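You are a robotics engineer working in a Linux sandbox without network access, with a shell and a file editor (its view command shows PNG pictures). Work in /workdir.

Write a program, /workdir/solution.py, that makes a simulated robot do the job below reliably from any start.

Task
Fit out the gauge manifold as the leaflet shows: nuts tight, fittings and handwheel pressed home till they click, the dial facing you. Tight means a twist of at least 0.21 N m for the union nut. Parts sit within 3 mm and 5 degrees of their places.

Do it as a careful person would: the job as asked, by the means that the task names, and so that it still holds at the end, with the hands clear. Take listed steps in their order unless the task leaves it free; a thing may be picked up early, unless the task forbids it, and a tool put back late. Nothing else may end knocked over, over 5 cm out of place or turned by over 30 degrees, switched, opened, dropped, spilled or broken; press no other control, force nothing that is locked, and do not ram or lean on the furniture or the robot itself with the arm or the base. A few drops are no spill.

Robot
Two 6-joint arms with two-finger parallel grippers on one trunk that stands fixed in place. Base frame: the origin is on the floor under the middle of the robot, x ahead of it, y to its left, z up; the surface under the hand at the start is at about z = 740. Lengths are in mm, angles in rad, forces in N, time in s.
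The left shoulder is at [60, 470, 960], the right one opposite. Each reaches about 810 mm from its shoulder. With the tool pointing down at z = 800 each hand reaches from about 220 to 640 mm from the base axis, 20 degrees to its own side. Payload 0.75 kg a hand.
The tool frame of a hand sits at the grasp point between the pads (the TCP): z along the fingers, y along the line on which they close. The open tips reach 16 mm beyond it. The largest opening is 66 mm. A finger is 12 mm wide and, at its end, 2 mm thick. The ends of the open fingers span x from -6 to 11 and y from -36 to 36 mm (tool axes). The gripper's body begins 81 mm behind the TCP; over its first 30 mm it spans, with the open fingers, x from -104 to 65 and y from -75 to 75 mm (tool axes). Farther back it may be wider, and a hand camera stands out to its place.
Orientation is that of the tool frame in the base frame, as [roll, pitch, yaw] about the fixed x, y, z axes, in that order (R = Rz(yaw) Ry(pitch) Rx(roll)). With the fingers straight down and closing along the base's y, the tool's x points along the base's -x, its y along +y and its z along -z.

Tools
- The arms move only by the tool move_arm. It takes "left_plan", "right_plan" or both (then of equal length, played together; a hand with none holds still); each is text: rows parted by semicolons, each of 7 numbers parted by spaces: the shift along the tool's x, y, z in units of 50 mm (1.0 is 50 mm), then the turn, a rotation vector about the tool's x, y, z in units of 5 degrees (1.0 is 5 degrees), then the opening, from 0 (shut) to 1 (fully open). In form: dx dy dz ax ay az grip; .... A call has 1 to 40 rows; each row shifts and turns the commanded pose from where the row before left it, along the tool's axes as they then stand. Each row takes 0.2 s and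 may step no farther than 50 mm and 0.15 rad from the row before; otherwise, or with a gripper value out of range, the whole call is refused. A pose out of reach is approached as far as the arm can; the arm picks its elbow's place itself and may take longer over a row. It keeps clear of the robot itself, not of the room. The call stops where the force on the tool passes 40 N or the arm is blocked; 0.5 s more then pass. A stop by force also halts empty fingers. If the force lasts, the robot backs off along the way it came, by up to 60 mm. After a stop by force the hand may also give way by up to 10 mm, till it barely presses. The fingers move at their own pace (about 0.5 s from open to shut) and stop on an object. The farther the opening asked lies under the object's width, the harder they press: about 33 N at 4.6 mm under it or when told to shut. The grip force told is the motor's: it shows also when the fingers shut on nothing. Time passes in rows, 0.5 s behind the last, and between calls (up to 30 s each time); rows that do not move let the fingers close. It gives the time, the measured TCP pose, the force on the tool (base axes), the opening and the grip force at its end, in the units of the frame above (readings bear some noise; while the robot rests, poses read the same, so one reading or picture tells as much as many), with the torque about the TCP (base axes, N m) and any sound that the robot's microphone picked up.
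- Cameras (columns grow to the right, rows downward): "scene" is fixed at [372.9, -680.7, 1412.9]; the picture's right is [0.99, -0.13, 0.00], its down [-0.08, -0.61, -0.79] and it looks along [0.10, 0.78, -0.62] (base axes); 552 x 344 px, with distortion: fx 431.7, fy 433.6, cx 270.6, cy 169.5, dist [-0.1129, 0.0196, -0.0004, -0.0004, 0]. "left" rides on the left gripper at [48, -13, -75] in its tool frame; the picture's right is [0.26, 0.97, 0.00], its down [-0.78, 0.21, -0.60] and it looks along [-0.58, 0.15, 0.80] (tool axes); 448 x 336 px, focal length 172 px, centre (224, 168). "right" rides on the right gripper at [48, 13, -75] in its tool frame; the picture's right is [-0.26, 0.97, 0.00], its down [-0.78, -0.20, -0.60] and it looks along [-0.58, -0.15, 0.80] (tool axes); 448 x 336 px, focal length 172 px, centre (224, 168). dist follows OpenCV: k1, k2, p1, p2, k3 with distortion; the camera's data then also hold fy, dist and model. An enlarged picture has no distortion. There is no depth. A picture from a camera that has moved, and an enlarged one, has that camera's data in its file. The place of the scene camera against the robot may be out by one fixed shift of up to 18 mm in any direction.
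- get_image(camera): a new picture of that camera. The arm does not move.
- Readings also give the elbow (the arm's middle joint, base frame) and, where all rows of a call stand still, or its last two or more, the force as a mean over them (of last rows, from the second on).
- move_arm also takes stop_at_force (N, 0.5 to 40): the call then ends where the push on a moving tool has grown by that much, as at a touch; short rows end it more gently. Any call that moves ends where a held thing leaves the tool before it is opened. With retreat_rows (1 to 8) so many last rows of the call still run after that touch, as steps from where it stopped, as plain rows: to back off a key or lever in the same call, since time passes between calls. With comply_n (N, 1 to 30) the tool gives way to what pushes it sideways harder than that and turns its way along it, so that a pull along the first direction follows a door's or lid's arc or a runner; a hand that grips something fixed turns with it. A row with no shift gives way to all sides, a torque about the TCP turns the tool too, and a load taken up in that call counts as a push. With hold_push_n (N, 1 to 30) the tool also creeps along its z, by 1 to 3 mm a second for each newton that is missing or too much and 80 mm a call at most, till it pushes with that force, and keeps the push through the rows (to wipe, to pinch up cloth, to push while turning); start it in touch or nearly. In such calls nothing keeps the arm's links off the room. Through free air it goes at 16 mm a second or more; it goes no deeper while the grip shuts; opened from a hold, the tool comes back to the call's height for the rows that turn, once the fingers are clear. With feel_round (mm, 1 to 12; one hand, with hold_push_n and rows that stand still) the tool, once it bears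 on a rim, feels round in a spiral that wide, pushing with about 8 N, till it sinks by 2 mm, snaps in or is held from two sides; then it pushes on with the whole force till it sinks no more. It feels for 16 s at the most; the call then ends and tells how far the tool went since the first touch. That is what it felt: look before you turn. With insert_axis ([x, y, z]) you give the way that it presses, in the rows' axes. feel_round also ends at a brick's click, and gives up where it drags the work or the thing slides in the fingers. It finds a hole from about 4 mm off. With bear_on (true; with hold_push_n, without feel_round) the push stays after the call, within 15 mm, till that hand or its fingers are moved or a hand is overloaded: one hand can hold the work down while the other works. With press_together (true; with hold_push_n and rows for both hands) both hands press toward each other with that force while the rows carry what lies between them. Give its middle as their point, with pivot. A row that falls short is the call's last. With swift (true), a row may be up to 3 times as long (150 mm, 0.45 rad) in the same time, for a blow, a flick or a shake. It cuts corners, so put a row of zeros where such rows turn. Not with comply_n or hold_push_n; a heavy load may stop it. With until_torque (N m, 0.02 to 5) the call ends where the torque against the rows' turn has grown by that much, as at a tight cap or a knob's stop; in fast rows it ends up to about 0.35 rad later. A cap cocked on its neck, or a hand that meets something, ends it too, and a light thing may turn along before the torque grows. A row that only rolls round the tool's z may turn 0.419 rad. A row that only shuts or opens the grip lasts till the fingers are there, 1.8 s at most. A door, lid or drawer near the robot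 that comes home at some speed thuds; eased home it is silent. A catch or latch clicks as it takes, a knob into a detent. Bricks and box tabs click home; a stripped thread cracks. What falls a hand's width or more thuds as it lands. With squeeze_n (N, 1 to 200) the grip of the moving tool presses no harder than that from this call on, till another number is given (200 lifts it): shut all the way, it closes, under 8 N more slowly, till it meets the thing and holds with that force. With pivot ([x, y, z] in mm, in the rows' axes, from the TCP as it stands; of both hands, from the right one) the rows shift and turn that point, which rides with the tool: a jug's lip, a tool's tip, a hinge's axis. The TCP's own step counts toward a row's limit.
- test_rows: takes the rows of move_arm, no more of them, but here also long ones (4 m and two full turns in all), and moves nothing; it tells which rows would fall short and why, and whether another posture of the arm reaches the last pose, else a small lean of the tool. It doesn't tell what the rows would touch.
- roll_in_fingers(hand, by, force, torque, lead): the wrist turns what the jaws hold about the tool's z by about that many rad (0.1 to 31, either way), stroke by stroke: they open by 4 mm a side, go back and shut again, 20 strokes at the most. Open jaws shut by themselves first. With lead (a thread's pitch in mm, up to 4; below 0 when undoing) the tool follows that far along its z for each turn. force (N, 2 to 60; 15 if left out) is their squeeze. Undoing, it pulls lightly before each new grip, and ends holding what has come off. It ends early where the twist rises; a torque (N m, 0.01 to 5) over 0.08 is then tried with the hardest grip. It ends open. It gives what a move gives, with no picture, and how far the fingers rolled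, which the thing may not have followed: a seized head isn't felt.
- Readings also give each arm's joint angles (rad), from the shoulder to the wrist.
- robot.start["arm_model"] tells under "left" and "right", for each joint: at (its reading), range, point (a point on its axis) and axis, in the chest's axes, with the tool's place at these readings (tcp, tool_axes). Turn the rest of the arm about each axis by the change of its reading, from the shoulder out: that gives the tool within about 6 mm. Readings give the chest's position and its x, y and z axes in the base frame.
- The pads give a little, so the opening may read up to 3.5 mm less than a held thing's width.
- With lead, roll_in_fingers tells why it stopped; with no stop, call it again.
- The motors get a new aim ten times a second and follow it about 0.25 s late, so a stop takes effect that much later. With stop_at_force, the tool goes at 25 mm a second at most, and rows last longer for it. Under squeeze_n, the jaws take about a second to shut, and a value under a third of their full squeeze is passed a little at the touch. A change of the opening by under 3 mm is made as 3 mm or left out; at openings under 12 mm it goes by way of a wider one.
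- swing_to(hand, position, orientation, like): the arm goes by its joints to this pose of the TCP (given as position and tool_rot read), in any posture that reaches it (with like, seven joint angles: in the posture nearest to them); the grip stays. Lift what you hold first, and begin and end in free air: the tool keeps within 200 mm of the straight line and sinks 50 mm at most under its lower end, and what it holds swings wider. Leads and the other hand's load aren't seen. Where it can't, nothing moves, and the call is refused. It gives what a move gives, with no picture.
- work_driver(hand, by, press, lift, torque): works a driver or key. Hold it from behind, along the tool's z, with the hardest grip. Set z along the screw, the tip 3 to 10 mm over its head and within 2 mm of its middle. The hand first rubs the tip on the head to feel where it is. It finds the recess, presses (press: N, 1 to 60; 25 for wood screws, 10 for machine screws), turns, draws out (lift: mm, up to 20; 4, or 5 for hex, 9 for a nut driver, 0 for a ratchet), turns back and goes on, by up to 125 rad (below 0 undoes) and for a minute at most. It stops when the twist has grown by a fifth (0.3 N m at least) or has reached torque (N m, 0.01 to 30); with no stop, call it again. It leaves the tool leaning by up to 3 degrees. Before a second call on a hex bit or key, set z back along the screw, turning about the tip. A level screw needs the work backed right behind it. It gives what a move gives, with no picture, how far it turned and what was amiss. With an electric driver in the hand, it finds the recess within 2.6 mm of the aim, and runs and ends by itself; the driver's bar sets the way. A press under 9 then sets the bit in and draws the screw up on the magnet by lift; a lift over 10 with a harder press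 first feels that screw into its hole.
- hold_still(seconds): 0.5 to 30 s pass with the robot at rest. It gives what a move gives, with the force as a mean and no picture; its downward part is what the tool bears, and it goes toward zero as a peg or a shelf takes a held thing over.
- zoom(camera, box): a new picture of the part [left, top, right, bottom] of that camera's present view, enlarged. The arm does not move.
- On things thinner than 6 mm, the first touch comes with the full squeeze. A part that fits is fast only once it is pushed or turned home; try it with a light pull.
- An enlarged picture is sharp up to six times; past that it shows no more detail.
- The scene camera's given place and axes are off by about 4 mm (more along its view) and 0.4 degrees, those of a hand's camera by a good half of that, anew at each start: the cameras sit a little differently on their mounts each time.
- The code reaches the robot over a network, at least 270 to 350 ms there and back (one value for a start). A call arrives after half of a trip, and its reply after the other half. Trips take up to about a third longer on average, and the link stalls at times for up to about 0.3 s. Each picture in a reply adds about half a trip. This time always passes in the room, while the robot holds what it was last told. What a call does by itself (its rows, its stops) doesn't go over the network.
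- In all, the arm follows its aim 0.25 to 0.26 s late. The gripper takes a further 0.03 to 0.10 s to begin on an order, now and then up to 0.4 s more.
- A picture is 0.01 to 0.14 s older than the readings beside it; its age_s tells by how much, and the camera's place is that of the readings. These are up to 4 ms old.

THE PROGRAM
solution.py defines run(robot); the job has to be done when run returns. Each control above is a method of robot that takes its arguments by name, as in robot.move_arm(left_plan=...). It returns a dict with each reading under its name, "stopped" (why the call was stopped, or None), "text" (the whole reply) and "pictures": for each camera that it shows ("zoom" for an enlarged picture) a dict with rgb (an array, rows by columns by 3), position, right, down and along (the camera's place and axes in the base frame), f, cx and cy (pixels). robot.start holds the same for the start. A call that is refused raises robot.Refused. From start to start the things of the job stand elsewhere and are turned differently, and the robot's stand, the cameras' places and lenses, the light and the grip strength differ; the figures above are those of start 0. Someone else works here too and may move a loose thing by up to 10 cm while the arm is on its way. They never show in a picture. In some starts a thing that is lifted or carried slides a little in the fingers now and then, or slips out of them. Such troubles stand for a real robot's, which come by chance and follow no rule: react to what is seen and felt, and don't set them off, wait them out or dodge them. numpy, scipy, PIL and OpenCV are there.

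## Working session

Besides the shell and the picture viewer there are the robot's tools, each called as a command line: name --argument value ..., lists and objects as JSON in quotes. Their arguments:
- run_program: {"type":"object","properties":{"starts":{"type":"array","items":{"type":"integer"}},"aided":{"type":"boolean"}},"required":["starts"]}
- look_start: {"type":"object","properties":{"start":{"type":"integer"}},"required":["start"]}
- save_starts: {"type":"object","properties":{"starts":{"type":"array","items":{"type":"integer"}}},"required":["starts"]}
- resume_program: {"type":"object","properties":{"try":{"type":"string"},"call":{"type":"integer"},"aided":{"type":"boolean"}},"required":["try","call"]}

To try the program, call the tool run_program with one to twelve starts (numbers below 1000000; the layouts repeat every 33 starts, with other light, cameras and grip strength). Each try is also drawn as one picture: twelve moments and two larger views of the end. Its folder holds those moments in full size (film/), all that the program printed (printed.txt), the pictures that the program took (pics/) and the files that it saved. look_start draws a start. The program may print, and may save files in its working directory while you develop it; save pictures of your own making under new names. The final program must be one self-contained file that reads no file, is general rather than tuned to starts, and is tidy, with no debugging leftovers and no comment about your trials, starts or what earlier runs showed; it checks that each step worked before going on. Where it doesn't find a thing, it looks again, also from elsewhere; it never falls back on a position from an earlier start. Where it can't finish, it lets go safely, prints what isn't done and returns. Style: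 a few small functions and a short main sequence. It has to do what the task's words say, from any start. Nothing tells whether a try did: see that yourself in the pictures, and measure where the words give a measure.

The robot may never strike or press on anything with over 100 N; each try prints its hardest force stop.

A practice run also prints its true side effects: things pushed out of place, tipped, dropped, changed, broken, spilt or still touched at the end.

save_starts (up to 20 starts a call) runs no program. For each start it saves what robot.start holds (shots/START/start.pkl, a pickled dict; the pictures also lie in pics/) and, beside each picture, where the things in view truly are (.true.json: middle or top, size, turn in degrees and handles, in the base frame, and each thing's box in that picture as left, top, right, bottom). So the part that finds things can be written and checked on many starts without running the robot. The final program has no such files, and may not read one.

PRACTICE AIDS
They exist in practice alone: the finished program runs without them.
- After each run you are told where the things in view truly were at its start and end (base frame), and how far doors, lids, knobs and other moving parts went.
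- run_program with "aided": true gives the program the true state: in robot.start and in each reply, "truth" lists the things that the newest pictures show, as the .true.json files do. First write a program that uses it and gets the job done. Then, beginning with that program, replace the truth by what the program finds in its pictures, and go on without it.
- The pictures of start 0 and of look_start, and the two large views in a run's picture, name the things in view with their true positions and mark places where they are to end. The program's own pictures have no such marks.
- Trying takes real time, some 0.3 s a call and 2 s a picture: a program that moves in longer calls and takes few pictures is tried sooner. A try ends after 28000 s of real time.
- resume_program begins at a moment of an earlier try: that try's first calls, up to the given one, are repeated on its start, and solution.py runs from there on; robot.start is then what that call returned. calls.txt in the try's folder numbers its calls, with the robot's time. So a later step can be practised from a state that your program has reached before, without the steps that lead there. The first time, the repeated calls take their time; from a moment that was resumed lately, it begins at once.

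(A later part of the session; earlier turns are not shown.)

View /tmp/a.png

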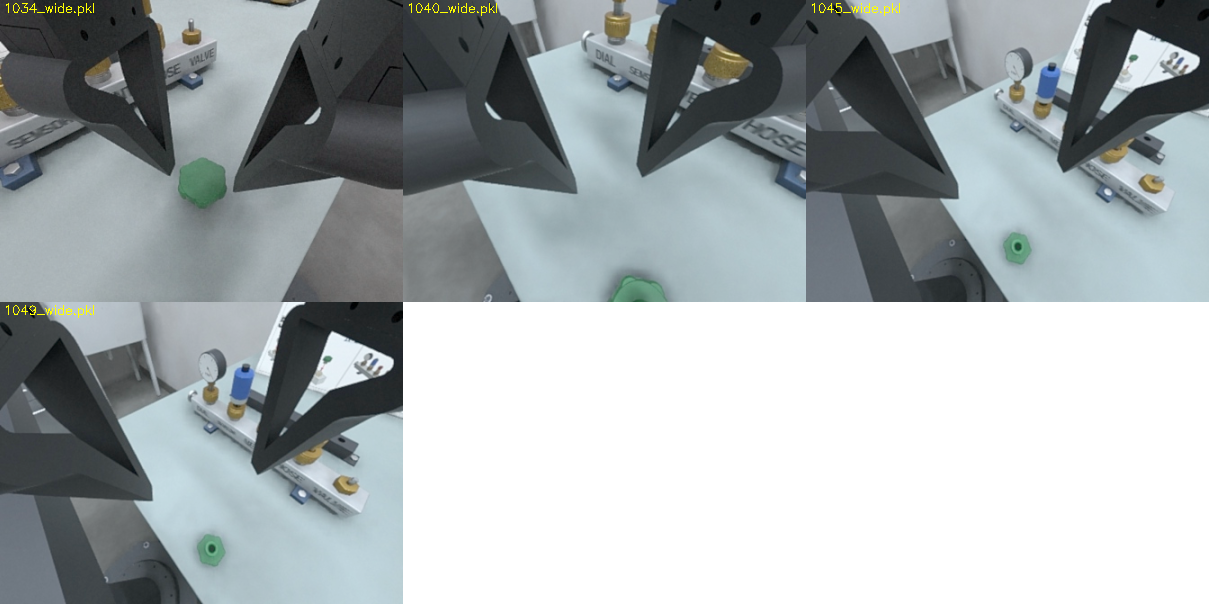

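```bash
cd /workdir/dev; ls; wc -l src/*
```

```text
__pycache__
armfit.py
build.py
bun3.py
bundle.py
bundle2.py
circ.py
ck.py
e1.py
e10.py
e2.py
e3.py
e4.py
e5.py
e6.py
e7.py
e8.py
e9.py
ed.py
fing.py
fit0.py
fit1.py
fric.py
lg.sh
lib0.py
lk.py
mont.py
par.sh
plot.py
sect.sh
show.py
sol.py
sp.py
spyread.py
src
src_031
src_v1
stiff.py
t_cal.py
t_dry.py
t_fer.py
t_fit.py
t_h3.py
t_hard.py
t_hard2.py
t_loc.py
t_loose.py
t_plan.py
t_reach.py
t_rng.py
t_seed.py
t_sim.py
t_x.py
unwarp.py
vis.py
x_body.py
xh.py
xm.py
xs.py
xt.py
  276 src/10_geometry.py
  252 src/20_vision.py
  165 src/25_parts.py
  295 src/30_arm.py
  203 src/40_cell.py
  296 src/45_plan.py
  249 src/50_moves.py
   63 src/60_main.py
 1799 total
```

```bash
cd /workdir/dev; cat src/10_geometry.py src/25_parts.py
```

```text
"""Fit out the gauge manifold: ferrules, union nuts, fittings, handwheel.

All places are in the manifold's frame (mm): the origin is on the bench under
the bar, x runs across it away from the robot, y along it and z up.  Each arm
calibrates itself in that frame from its own camera's pictures of the manifold.
"""
from contextlib import suppress
from dataclasses import dataclass
from functools import cache
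from itertools import product

import cv2
import numpy as np
from scipy.ndimage import gaussian_filter1d
from scipy.spatial.transform import Rotation

UP = np.array([0.0, 0.0, 1.0])
BENCH_Z = 740.0

# The manifold and its rack.
PORTS = {"dial": 120.0, "sensor": 54.0, "vent": -12.0, "hose": -78.0}
PORT_TOP, VALVE_Y, STEM_TOP = 56.0, -140.0, 62.0
FEET_Y = (87.0, -111.0)
RACK_X = 110.0
SLOTS = {"vent": -110.0, "dial": -40.0, "hose": 30.0, "sensor": 100.0}

# Each part as slices from its foot up: from, to, half sizes in x and y, radius.
SHAPES = {
    "ferrule": [(0, 12, 0, 0, 8)],
    "nut": [(0, 18.5, 0, 0, 16)],
    "handwheel": [(0, 14, 0, 0, 8), (14, 24, 0, 0, 16.5)],
    "hose": [(0, 40, 0, 0, 6), (40, 52, 0, 0, 9), (52, 78, 0, 0, 7)],
    "vent": [(0, 40, 0, 0, 6), (40, 56, 0, 0, 11), (56, 70, 0, 0, 12.5)],
    "sensor": [(0, 40, 0, 0, 6), (40, 88, 0, 0, 15), (88, 96, 0, 0, 6)],
    "dial": [(0, 47, 0, 0, 7), (54, 89, 11, 24.5, 0), (47, 96, 11, 17, 0)],
}

# The arms.
UPPER_ARM, FOREARM, HAND, ELBOW_BEND = 305.87, 300.0, 199.8, 0.196
SHOULDERS = {"left": np.array([60.0, 470.0, 960.0]), "right": np.array([60.0, -470.0, 960.0])}
FULL_OPENING = 66.0
PAD_X, TIP_Z = 3.15, 16.0


class Failed(Exception):
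    """A step could not be done."""


class Upset(Failed):
    """A move did not go as planned, but the step may be tried again."""


# ---------------------------------------------------------------- geometry

def vec(*values):
    return np.array(values, float)


def unit(v):
    return v / np.linalg.norm(v, axis=-1, keepdims=True)


def rot_z(a):
    c, s, o = np.cos(a), np.sin(a), 0.0 * a
    return np.array([[c, s, o], [-s, c, o], [o, o, o + 1]]).T


def rot_y(a):
    c, s, o = np.cos(a), np.sin(a), 0.0 * a
    return np.array([[c, o, -s], [o, o + 1, o], [s, o, c]]).T


def turn(rotvec):
    return Rotation.from_rotvec(rotvec).as_matrix()


def rotvec(R):
    return Rotation.from_matrix(R).as_rotvec()


def attitude(yaw, tilt):
    """Tool axes: fingers down, leaning `tilt` degrees toward the heading `yaw`."""
    return rot_z(np.radians(yaw)) @ rot_y(np.pi - np.radians(tilt))


@dataclass
class Pose:
    """A place and axes, or a row of such."""
    p: np.ndarray
    R: np.ndarray

    def __matmul__(self, other):
        if isinstance(other, Pose):
            return Pose(self.p + (self.R @ other.p[..., None])[..., 0], self.R @ other.R)
        return (self.p[:, None] if self.p.ndim > 1 else self.p) + np.asarray(other, float) @ self.R.swapaxes(-1, -2)

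    def __getitem__(self, which):
        return Pose(self.p[which], self.R[which])

    def inv(self):
        return Pose(-self.R.T @ self.p, self.R.T)

    def shifted(self, by):
        return Pose(self.p + by, self.R)

    def nudged(self, step):
        """Shifted by step[:3] and turned about its own origin by step[3:]."""
        return Pose(self.p + step[:3], turn(step[3:]) @ self.R)

    def minus(self, other):
        return np.r_[self.p - other.p, rotvec(self.R @ other.R.T)]

    def swung(self, centre, angle):
        """Turned about the upright line through `centre`."""
        Q = rot_z(angle)
        return Pose(centre + Q @ (self.p - centre), Q @ self.R)


def upright(p, yaw=0.0):
    return Pose(np.array(p, float), rot_z(yaw))


def links(q):
    """Joint points, joint axes and tool pose, measured from the shoulder, for joint angles or a row of such."""
    q = q.T
    waist = rot_z(q[0])
    fore = waist @ rot_y(q[1] + q[2])
    rolled = fore @ rot_z(q[3])
    R = rolled @ rot_y(q[4]) @ rot_z(q[5])
    elbow = UPPER_ARM * (waist @ rot_y(q[1] + ELBOW_BEND))[..., 2]
    wrist = elbow + FOREARM * fore[..., 2]
    points = np.array([0 * elbow, 0 * elbow, elbow, wrist, wrist, wrist])
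    axes = np.array([waist[..., 2], waist[..., 1], waist[..., 1], fore[..., 2], rolled[..., 1], R[..., 2]])
    return points, axes, Pose(wrist + HAND * R[..., 2], R)


def forward(q):
    return links(q)[2]


def inverse(pose):
    """Joint angles for a tool pose measured from the shoulder."""
    x, y, z = (pose.p - HAND * pose.R[..., 2]).T
    bend = np.arccos(np.clip((x * x + y * y + z * z - UPPER_ARM ** 2 - FOREARM ** 2) / (2 * UPPER_ARM * FOREARM), -1, 1))
    lean = np.arctan2(np.hypot(x, y), z) - np.arctan2(FOREARM * np.sin(bend), UPPER_ARM + FOREARM * np.cos(bend))
    waist = np.arctan2(y, x)
    W = (rot_y(-lean - bend) @ rot_z(-waist) @ pose.R).T
    return vec(waist, lean - ELBOW_BEND, bend + ELBOW_BEND, np.arctan2(W[2, 1], W[2, 0]),
               np.arccos(np.clip(W[2, 2], -1, 1)), np.arctan2(W[1, 2], -W[0, 2])).T


def jacobian(q, point):
    """How a point riding on the tool shifts, and the tool turns, with each joint."""
    points, axes, _ = links(q)
    return np.vstack([np.cross(axes, point - points).T, axes.T])


def solid(x, y, z0, z1, half_x=0.0, half_y=0.0, radius=0.0):
    """An upright box, cylinder or rounded box."""
    return vec(x, y, z0, z1, half_x, half_y, radius)


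def beyond(a, b):
    """Signed distance to a corner, from those to its two faces."""
    return np.where((a > 0) & (b > 0), np.sqrt(a * a + b * b), np.maximum(a, b))


def distances(points, solids):
    """Signed distance from each point to each solid."""
    s, p = np.asarray(solids), points[..., None, :]
    side = beyond(np.abs(p[..., 0] - s[:, 0]) - s[:, 4], np.abs(p[..., 1] - s[:, 1]) - s[:, 5]) - s[:, 6]
    return beyond(side, np.maximum(s[:, 2] - p[..., 2], p[..., 2] - s[:, 3]))


def clearance(points, solids, enough=20.0):
    """The least distance from a cloud of points, or from each of several, to the solids, up to `enough`."""
    s, corners = np.asarray(solids), points.reshape(-1, 3)
    half = s[:, 4:6] + s[:, 6:] + enough
    near = ((np.c_[s[:, :2] - half, s[:, 2] - enough] < corners.max(0))
            & (np.c_[s[:, :2] + half, s[:, 3] + enough] > corners.min(0))).all(1)
    return distances(points, s[near]).min((-2, -1), initial=enough)


def hidden(eye, points, solids):
    """Which points have a solid's bounding box between them and the eye."""
    s = np.asarray(solids)
    half = s[:, 4:6] + 0.9 * s[:, 6:] - 0.5
    low, high = np.c_[s[:, :2] - half, s[:, 2] + 0.5], np.c_[s[:, :2] + half, s[:, 3] - 0.5]
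    start, way = points[:, None], (eye - points)[:, None] + 1e-9
    a, b = (low - start) / way, (high - start) / way
    enter, leave = np.minimum(a, b).max(-1), np.maximum(a, b).min(-1)
    return ((enter < leave) & (leave > 0) & (enter < 1)).any(1)


def fixture_solids():
    solids = [solid(0, -4.7, 10, 38, 18.5, 164), solid(0, 172, 10, 38, 15, 14),
              solid(0, VALVE_Y, 38, 50, radius=13), solid(0, VALVE_Y, 50, STEM_TOP, radius=4),
              solid(RACK_X, -5, 0, 25, 15, 130), solid(RACK_X, -5, 0, 6.5, 15, 148)]
    solids += [solid(0, y, 0, 10.5, 39, 10.5) for y in FEET_Y]
    solids += [solid(x, y, 10, 13.7, radius=5.8) for x in (-31, 31) for y in FEET_Y]
    return solids + [solid(0, y, 38, PORT_TOP, radius=12.5) for y in PORTS.values()]


@dataclass(eq=False)
class Part:
    """A part, with its frame at the middle of its foot and z along its axis."""
    kind: str
    pose: Pose
    fitted: bool = False

    @property
    def foot(self):
        return self.pose.p

    @property
    def standing(self):
        return self.pose.R[2, 2] > 0.97

    @property
    def middle(self):
        return self.pose @ middle_of(self.kind)

    def solids(self):
        solids, square = [], abs(self.pose.R[0, 0]) > 0.98
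        for z0, z1, half_x, half_y, radius in SHAPES[self.kind]:
            if self.standing:
                x, y, _ = self.pose @ (UP * (z0 + z1) / 2)
                size = (half_x, half_y, radius) if square else (0, 0, np.hypot(half_x, half_y) + radius)
                solids.append(solid(x, y, self.foot[2] + z0, self.foot[2] + z1, *size))
            else:
                thick = radius + half_x
                spine = lattice([0], np.linspace(-1, 1, 3 if half_y else 1) * max(half_y - thick, 0),
                                np.linspace(z0 + 4, z1 - 4, int((z1 - z0) / 10) + 1))
                solids += [solid(x, y, 0, z + thick, radius=thick) for x, y, z in self.pose @ spine]
        return solids


def middle_of(kind):
    return UP * SHAPES[kind][-1][1] / 2


def ring(z, radius, count):
    a = np.arange(count) * 2 * np.pi / count
    return np.c_[radius * np.cos(a), radius * np.sin(a), np.full(count, z)]


@cache
def hull_points(kind):
    return np.concatenate([ring(z, radius, 10) if radius else lattice([-half_x, half_x], [-half_y, 0, half_y], [z])
                           for z0, z1, half_x, half_y, radius in SHAPES[kind] for z in np.linspace(z0, z1, 3)])


def finger_corners(width, side):
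    """Cross-sections (level, corner, xyz) of one finger in the tool frame."""
    levels = [(TIP_Z, -1.7, 8.0, 0.0, 2.4), (-32, -20, 18.5, 4.7, 23), (-48, -29, 30, 6, 26), (-72, -20, 21, 6, 27)]
    return np.array([[(x, side * (width / 2 + y), z) for x, y in ((x0, y0), (x1, y0), (x1, y1), (x0, y1))]
                     for z, x0, x1, y0, y1 in levels])


def lattice(xs, ys, zs):
    return np.stack(np.meshgrid(xs, ys, zs), -1).reshape(-1, 3).astype(float)


@cache
def hand_points(width, side):
    """Points on the fingers, and on the gripper's body and camera, in the tool frame."""
    fingers = []
    for corners in (finger_corners(width, 1), finger_corners(width, -1)):
        rings = np.concatenate([np.linspace(a, b, count)[:-1] for a, b, count in zip(corners, corners[1:], (10, 4, 4))])
        fingers.append(np.linspace(rings, np.roll(rings, 1, 1), 4)[:-1].reshape(-1, 3))
    across, camera = np.linspace(-75, 75, 13), -side * vec(2, 13, 24)
    body = [lattice([-18, 0, 18], across, [-75]), lattice([-26, 26], across, [-97]),
            lattice(np.linspace(-102, -38, 6), np.linspace(-24, 24, 5), [-94]),
            lattice([55], camera, [-71]), lattice([43, 67], camera, [-83]),
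            lattice([25], [-25, 0, 25], np.arange(-112, -215, -12))]
    return np.concatenate(fingers), np.concatenate(body)


# ---------------------------------------------------------------- seeing the parts

# Each part as a body of revolution: heights over its foot and radii, outside and in its bore.
STEM = [(0.5, 5.8), (39.8, 5.8)]
PROFILES = {
    "ferrule": ([(0, 7.05), (0.8, 8.05), (11, 8.05), (12, 7.05)], [(0, 7.05), (1, 6.05), (11, 6.05), (12, 7.05)]),
    "nut": ([(1, 16.2), (17.7, 15.9), (18.5, 15.4)], [(0.4, 12.3), (14.4, 12.3), (14.4, 6.6), (17.3, 6.6), (18.5, 7.5)]),
    "handwheel": ([(0.3, 7.6), (14.5, 7.6), (14.5, 15.8), (23, 15.8), (24, 15.05)], []),
    "hose": (STEM + [(39.8, 8.85), (52, 8.85), (55.3, 6.85), (63.4, 5.1), (63.4, 6.85), (71.4, 5.1), (71.4, 6.85),
                     (78.2, 4.7)], [(0.5, 3.7), (78.2, 3.7)]),
    "vent": (STEM + [(39.8, 10.9), (56.3, 10.9), (56.3, 12.45), (69.4, 12.35)], []),
    "sensor": (STEM + [(39.8, 14), (49.4, 14), (49.4, 14.95), (84.8, 14.95), (87.9, 13), (87.9, 5.9), (95.8, 5.9)], []),
    "dial": (STEM, []),
}
DIAL_FACE = vec(-10.7, 0, 71.3)
FURTHER_BODIES = {
    "dial": [(Pose(DIAL_FACE, rot_y(np.pi / 2)), [(0, 22.5), (2, 24.6), (21, 24.6)], [])],
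    "handwheel": [(upright(lobe), [(15.5, 5.5), (22.5, 5.5)], []) for lobe in ring(0, 12.3, 6)],
}

# Tilts of its axis in which each part can rest on the bench.
RESTS = {"ferrule": (0, 90), "nut": (0, 90, 180), "handwheel": (0, 60, 90, 180), "hose": (90,), "vent": (85,),
         "sensor": (90,), "dial": (90, -90)}


def resting(kind, tilt, heading, place):
    """The pose of a part that rests on the bench with its middle over a place."""
    R = rot_z(np.radians(heading)) @ rot_y(np.radians(tilt))
    return Pose(vec(*(place - R @ middle_of(kind))[:2], -(hull_points(kind) @ R[2]).min()), R)


def body_edges(profile, bore, eye):
    """Rings and outlines of a body of revolution, with the eye in its frame."""
    edges = [circle((0, 0, z), r, True, int(14 + 2 * r)) for z, r in dict.fromkeys(profile + bore)]
    for (z0, r0), (z1, r1) in zip(profile, profile[1:]):
        if z1 - z0 > 5:
            level = (r0 + (r1 - r0) * (eye[2] - z0) / (z1 - z0)) / (np.hypot(*eye[:2]) + 1e-6)
            for side in (-1, 1) * int(abs(level) < 1):
                out = rot_z(np.arctan2(eye[1], eye[0]) + side * np.arccos(level))[:, 0]
                edges.append(line(r0 * out + z0 * UP, r1 * out + z1 * UP, out, int((z1 - z0) / 2.5)))
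    return np.concatenate(edges)


def part_edges(kind, eye):
    """The edges of a part that an eye at this place in its frame can see."""
    edges, bodies = [], [(upright([0, 0, 0]), *PROFILES[kind])] + FURTHER_BODIES.get(kind, [])
    for frame, profile, bore in bodies:
        local = body_edges(profile, bore, frame.inv() @ eye) @ frame.R.T
        local[:, 0] += frame.p
        edges.append(local)
    edges = np.concatenate(edges)
    rays = edges[:, :1] + np.geomspace(0.4, 80, 40)[:, None] * unit(eye - edges[:, :1])
    for frame, profile, bore in bodies:
        x, y, z = np.moveaxis(frame.inv() @ rays, -1, 0)
        outer, inner = (np.interp(z, *np.transpose(wall), 0, 0) if wall else -1 for wall in (profile, bore))
        free = ~((inner + 0.05 < np.hypot(x, y)) & (np.hypot(x, y) < outer - 0.05)).any(1)
        edges, rays = edges[free], rays[free]
    return edges


def gradient_tensor(colour, blur, mask=1.0):
    """Local power of the colour's gradient, and its part in one direction as a complex number of twice that angle."""
    gradient = (cv2.Sobel(colour, cv2.CV_32F, 1, 0) + 1j * cv2.Sobel(colour, cv2.CV_32F, 0, 1)) / 8
    doubled, power = mask * (gradient ** 2).sum(2), mask * (np.abs(gradient) ** 2).sum(2)
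    real, imaginary, power = cv2.split(cv2.GaussianBlur(np.dstack([doubled.real, doubled.imag, power]), (0, 0), blur))
    return power, real + 1j * imaginary


def spread_in(frame, pose, shift, degrees):
    """The spread of a pose that rides on a frame which may shift along, and turn about, its own axes."""
    lever = np.kron(np.eye(2), frame.R)
    lever[:3, 3:] = np.cross(frame.R.T, pose.p - frame.p).T
    return lever @ spread_of(shift, degrees) @ lever.T


DRAWS = np.random.default_rng(0).normal(size=(2000, 6)) * np.linspace(0, 1, 2000)[:, None] ** 0.25 * 1.4


def best_draws(pic, field, edges, pose, guess, within, count):
    """Scores and poses of the best few, no two alike, of many poses that move the edges by about so many mm."""
    prior, stiffness = guess[0], np.linalg.inv(guess[1])
    scale = pic.f / np.linalg.norm(pose.p - pic.pose.p)
    centre, normal = project_edges(pic, edges, pic.pose.inv() @ pose)
    J = np.array([((pic.project(pose.nudged(d) @ edges[:, 0]) - centre) * normal).sum(1) / d.sum() for d in PROBES])
    steps = DRAWS @ np.linalg.cholesky(np.linalg.inv(stiffness + J @ J.T / (len(edges) + 1) / (within * scale) ** 2)).T
    uv = pic.project(Pose(pose.p + steps[:, :3], turn(steps[:, 3:]) @ pose.R) @ edges[:, 0])
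    u, v = np.moveaxis(np.round(uv).clip(0, pic.size - 1).astype(int), -1, 0)
    off = steps + pose.minus(prior)
    score = ((field[v, u] * (normal @ [1, -1j]) ** 2).real * pic.shows(uv)).sum(1) - 0.6 * (off @ stiffness * off).sum(1)
    for _ in range(count):
        best = score.argmax()
        yield score[best], pose.nudged(steps[best]), guess
        score[np.abs(uv - uv[best]).max((1, 2), initial=0) < min(within, 2) * scale] = -np.inf


def locate_part(pic, kind, guesses, solids=None):
    """Fit a part's pose to the picture, searching ever more finely round each guess (a pose and its spread)."""
    def model(pose):
        edges = part_edges(kind, pose.inv() @ pic.pose.p)
        if solids is not None:
            edges = edges[~hidden(pic.pose.p, pose @ edges[:, 0], solids)]
        return [(pic.colour, edges)]

    scale = pic.f / np.linalg.norm(guesses[0][0].p - pic.pose.p)
    tracks = [(0, guess[0], guess) for guess in guesses]
    for blur, within, branches, kept in ((1.1, np.inf, 4, 10), (0.45, 0.8, 3, 6), (0.2, 0.35, 1, 3)):
        power, directed = gradient_tensor(pic.colour, max(1.0, blur * scale))
        field = directed / (power + 0.012 ** 2 / blur)
        tracks = [draw for _, pose, guess in tracks
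                  for draw in best_draws(pic, field, model(pose)[0][1], pose, guess, within, branches)]
        tracks = sorted(tracks, key=lambda track: -track[0])[:kept]
    return max((align(pic, model, *guess, 0.5 * scale, pose) for _, pose, guess in tracks), key=lambda fit: fit.merit)


def spin_doubt(kind, for_dial=0.1):
    """By how many degrees to vary a part's turn about its own axis, which shows only in some kinds."""
    return {"handwheel": 20, "dial": for_dial}.get(kind, 0.1)


def rest_guesses(kind, tilt, spot):
    """Guesses of a part's pose in one of its rests, with some bit of it seen at a spot."""
    if tilt % 180 == 0:
        size = SHAPES[kind][-1][-1]
        return [(resting(kind, tilt, 0, spot), spread_of([0.6 * size, 0.6 * size, 1], [0.5, 0.5, spin_doubt(kind)]))]
    shift = [0.6 * middle_of(kind)[2] + 4, 8, 4]
    poses = [(resting(kind, tilt, heading, spot), upright(spot, np.radians(heading))) for heading in range(0, 360, 20)]
    return [(pose, spread_in(frame, pose, shift, [1, 4, 7])) for pose, frame in poses]


def strange_spots(pic, solids):
    """Pixels where the picture shows something on the plain bench that is not known, the clearest first."""
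    known = pic.covered.copy()
    for x, y, z0, z1, half_x, half_y, radius in solids:
        corners = lattice([x - half_x, x + half_x], [y - half_y, y + half_y], [z0, z1 + 1])
        pic.paint(known, (corners[:, None] + ring(0, radius + 1.5, 12)).reshape(-1, 3), 4)
    power, directed = gradient_tensor(pic.colour, 3, known == 0)
    cornered = np.sqrt(np.maximum(power - np.abs(directed), 0))
    v, u = np.nonzero((cornered == cv2.dilate(cornered, np.ones((11, 11)))) & (cornered > 0.018))
    return np.c_[u, v][np.argsort(-cornered[v, u])]


def in_view(pic, camera, points, solids):
    """Which points a picture like this one would show well from another pose of the camera."""
    local = camera.inv() @ points
    seen = pic.shows(pic.pixels(local)) & (np.linalg.norm(local, axis=1) < 420) & (local[:, 2] > 100)
    seen[seen] = ~hidden(camera.p, points[seen], solids)
    return seen


def looks_right(pic, part):
    """Whether the picture's colour where a part was fitted goes with its kind and the side it has up."""
    def colour_within(points):
        patch = np.zeros_like(pic.covered)
        pic.paint(patch, part.pose @ points, 1)
        return np.median(pic.colour[patch > pic.covered], 0) if (patch > pic.covered).any() else np.zeros(3)

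    if part.kind == "dial":
        face_up = part.pose.R[2, 0] < 0
        face = DIAL_FACE + ring(0 if face_up else 21, 16, 8) @ rot_y(np.pi / 2).T
        return (colour_within(face)[0] > np.median(pic.colour[..., 0]) - 0.3) == face_up
    _, redness, yellowness = colour_within(hull_points(part.kind)[-30:])
    by_colour = "handwheel" if redness < -0.22 else "nut" if redness + yellowness > 0.4 else "ferrule"
    return part.kind in (by_colour, *SLOTS)
```

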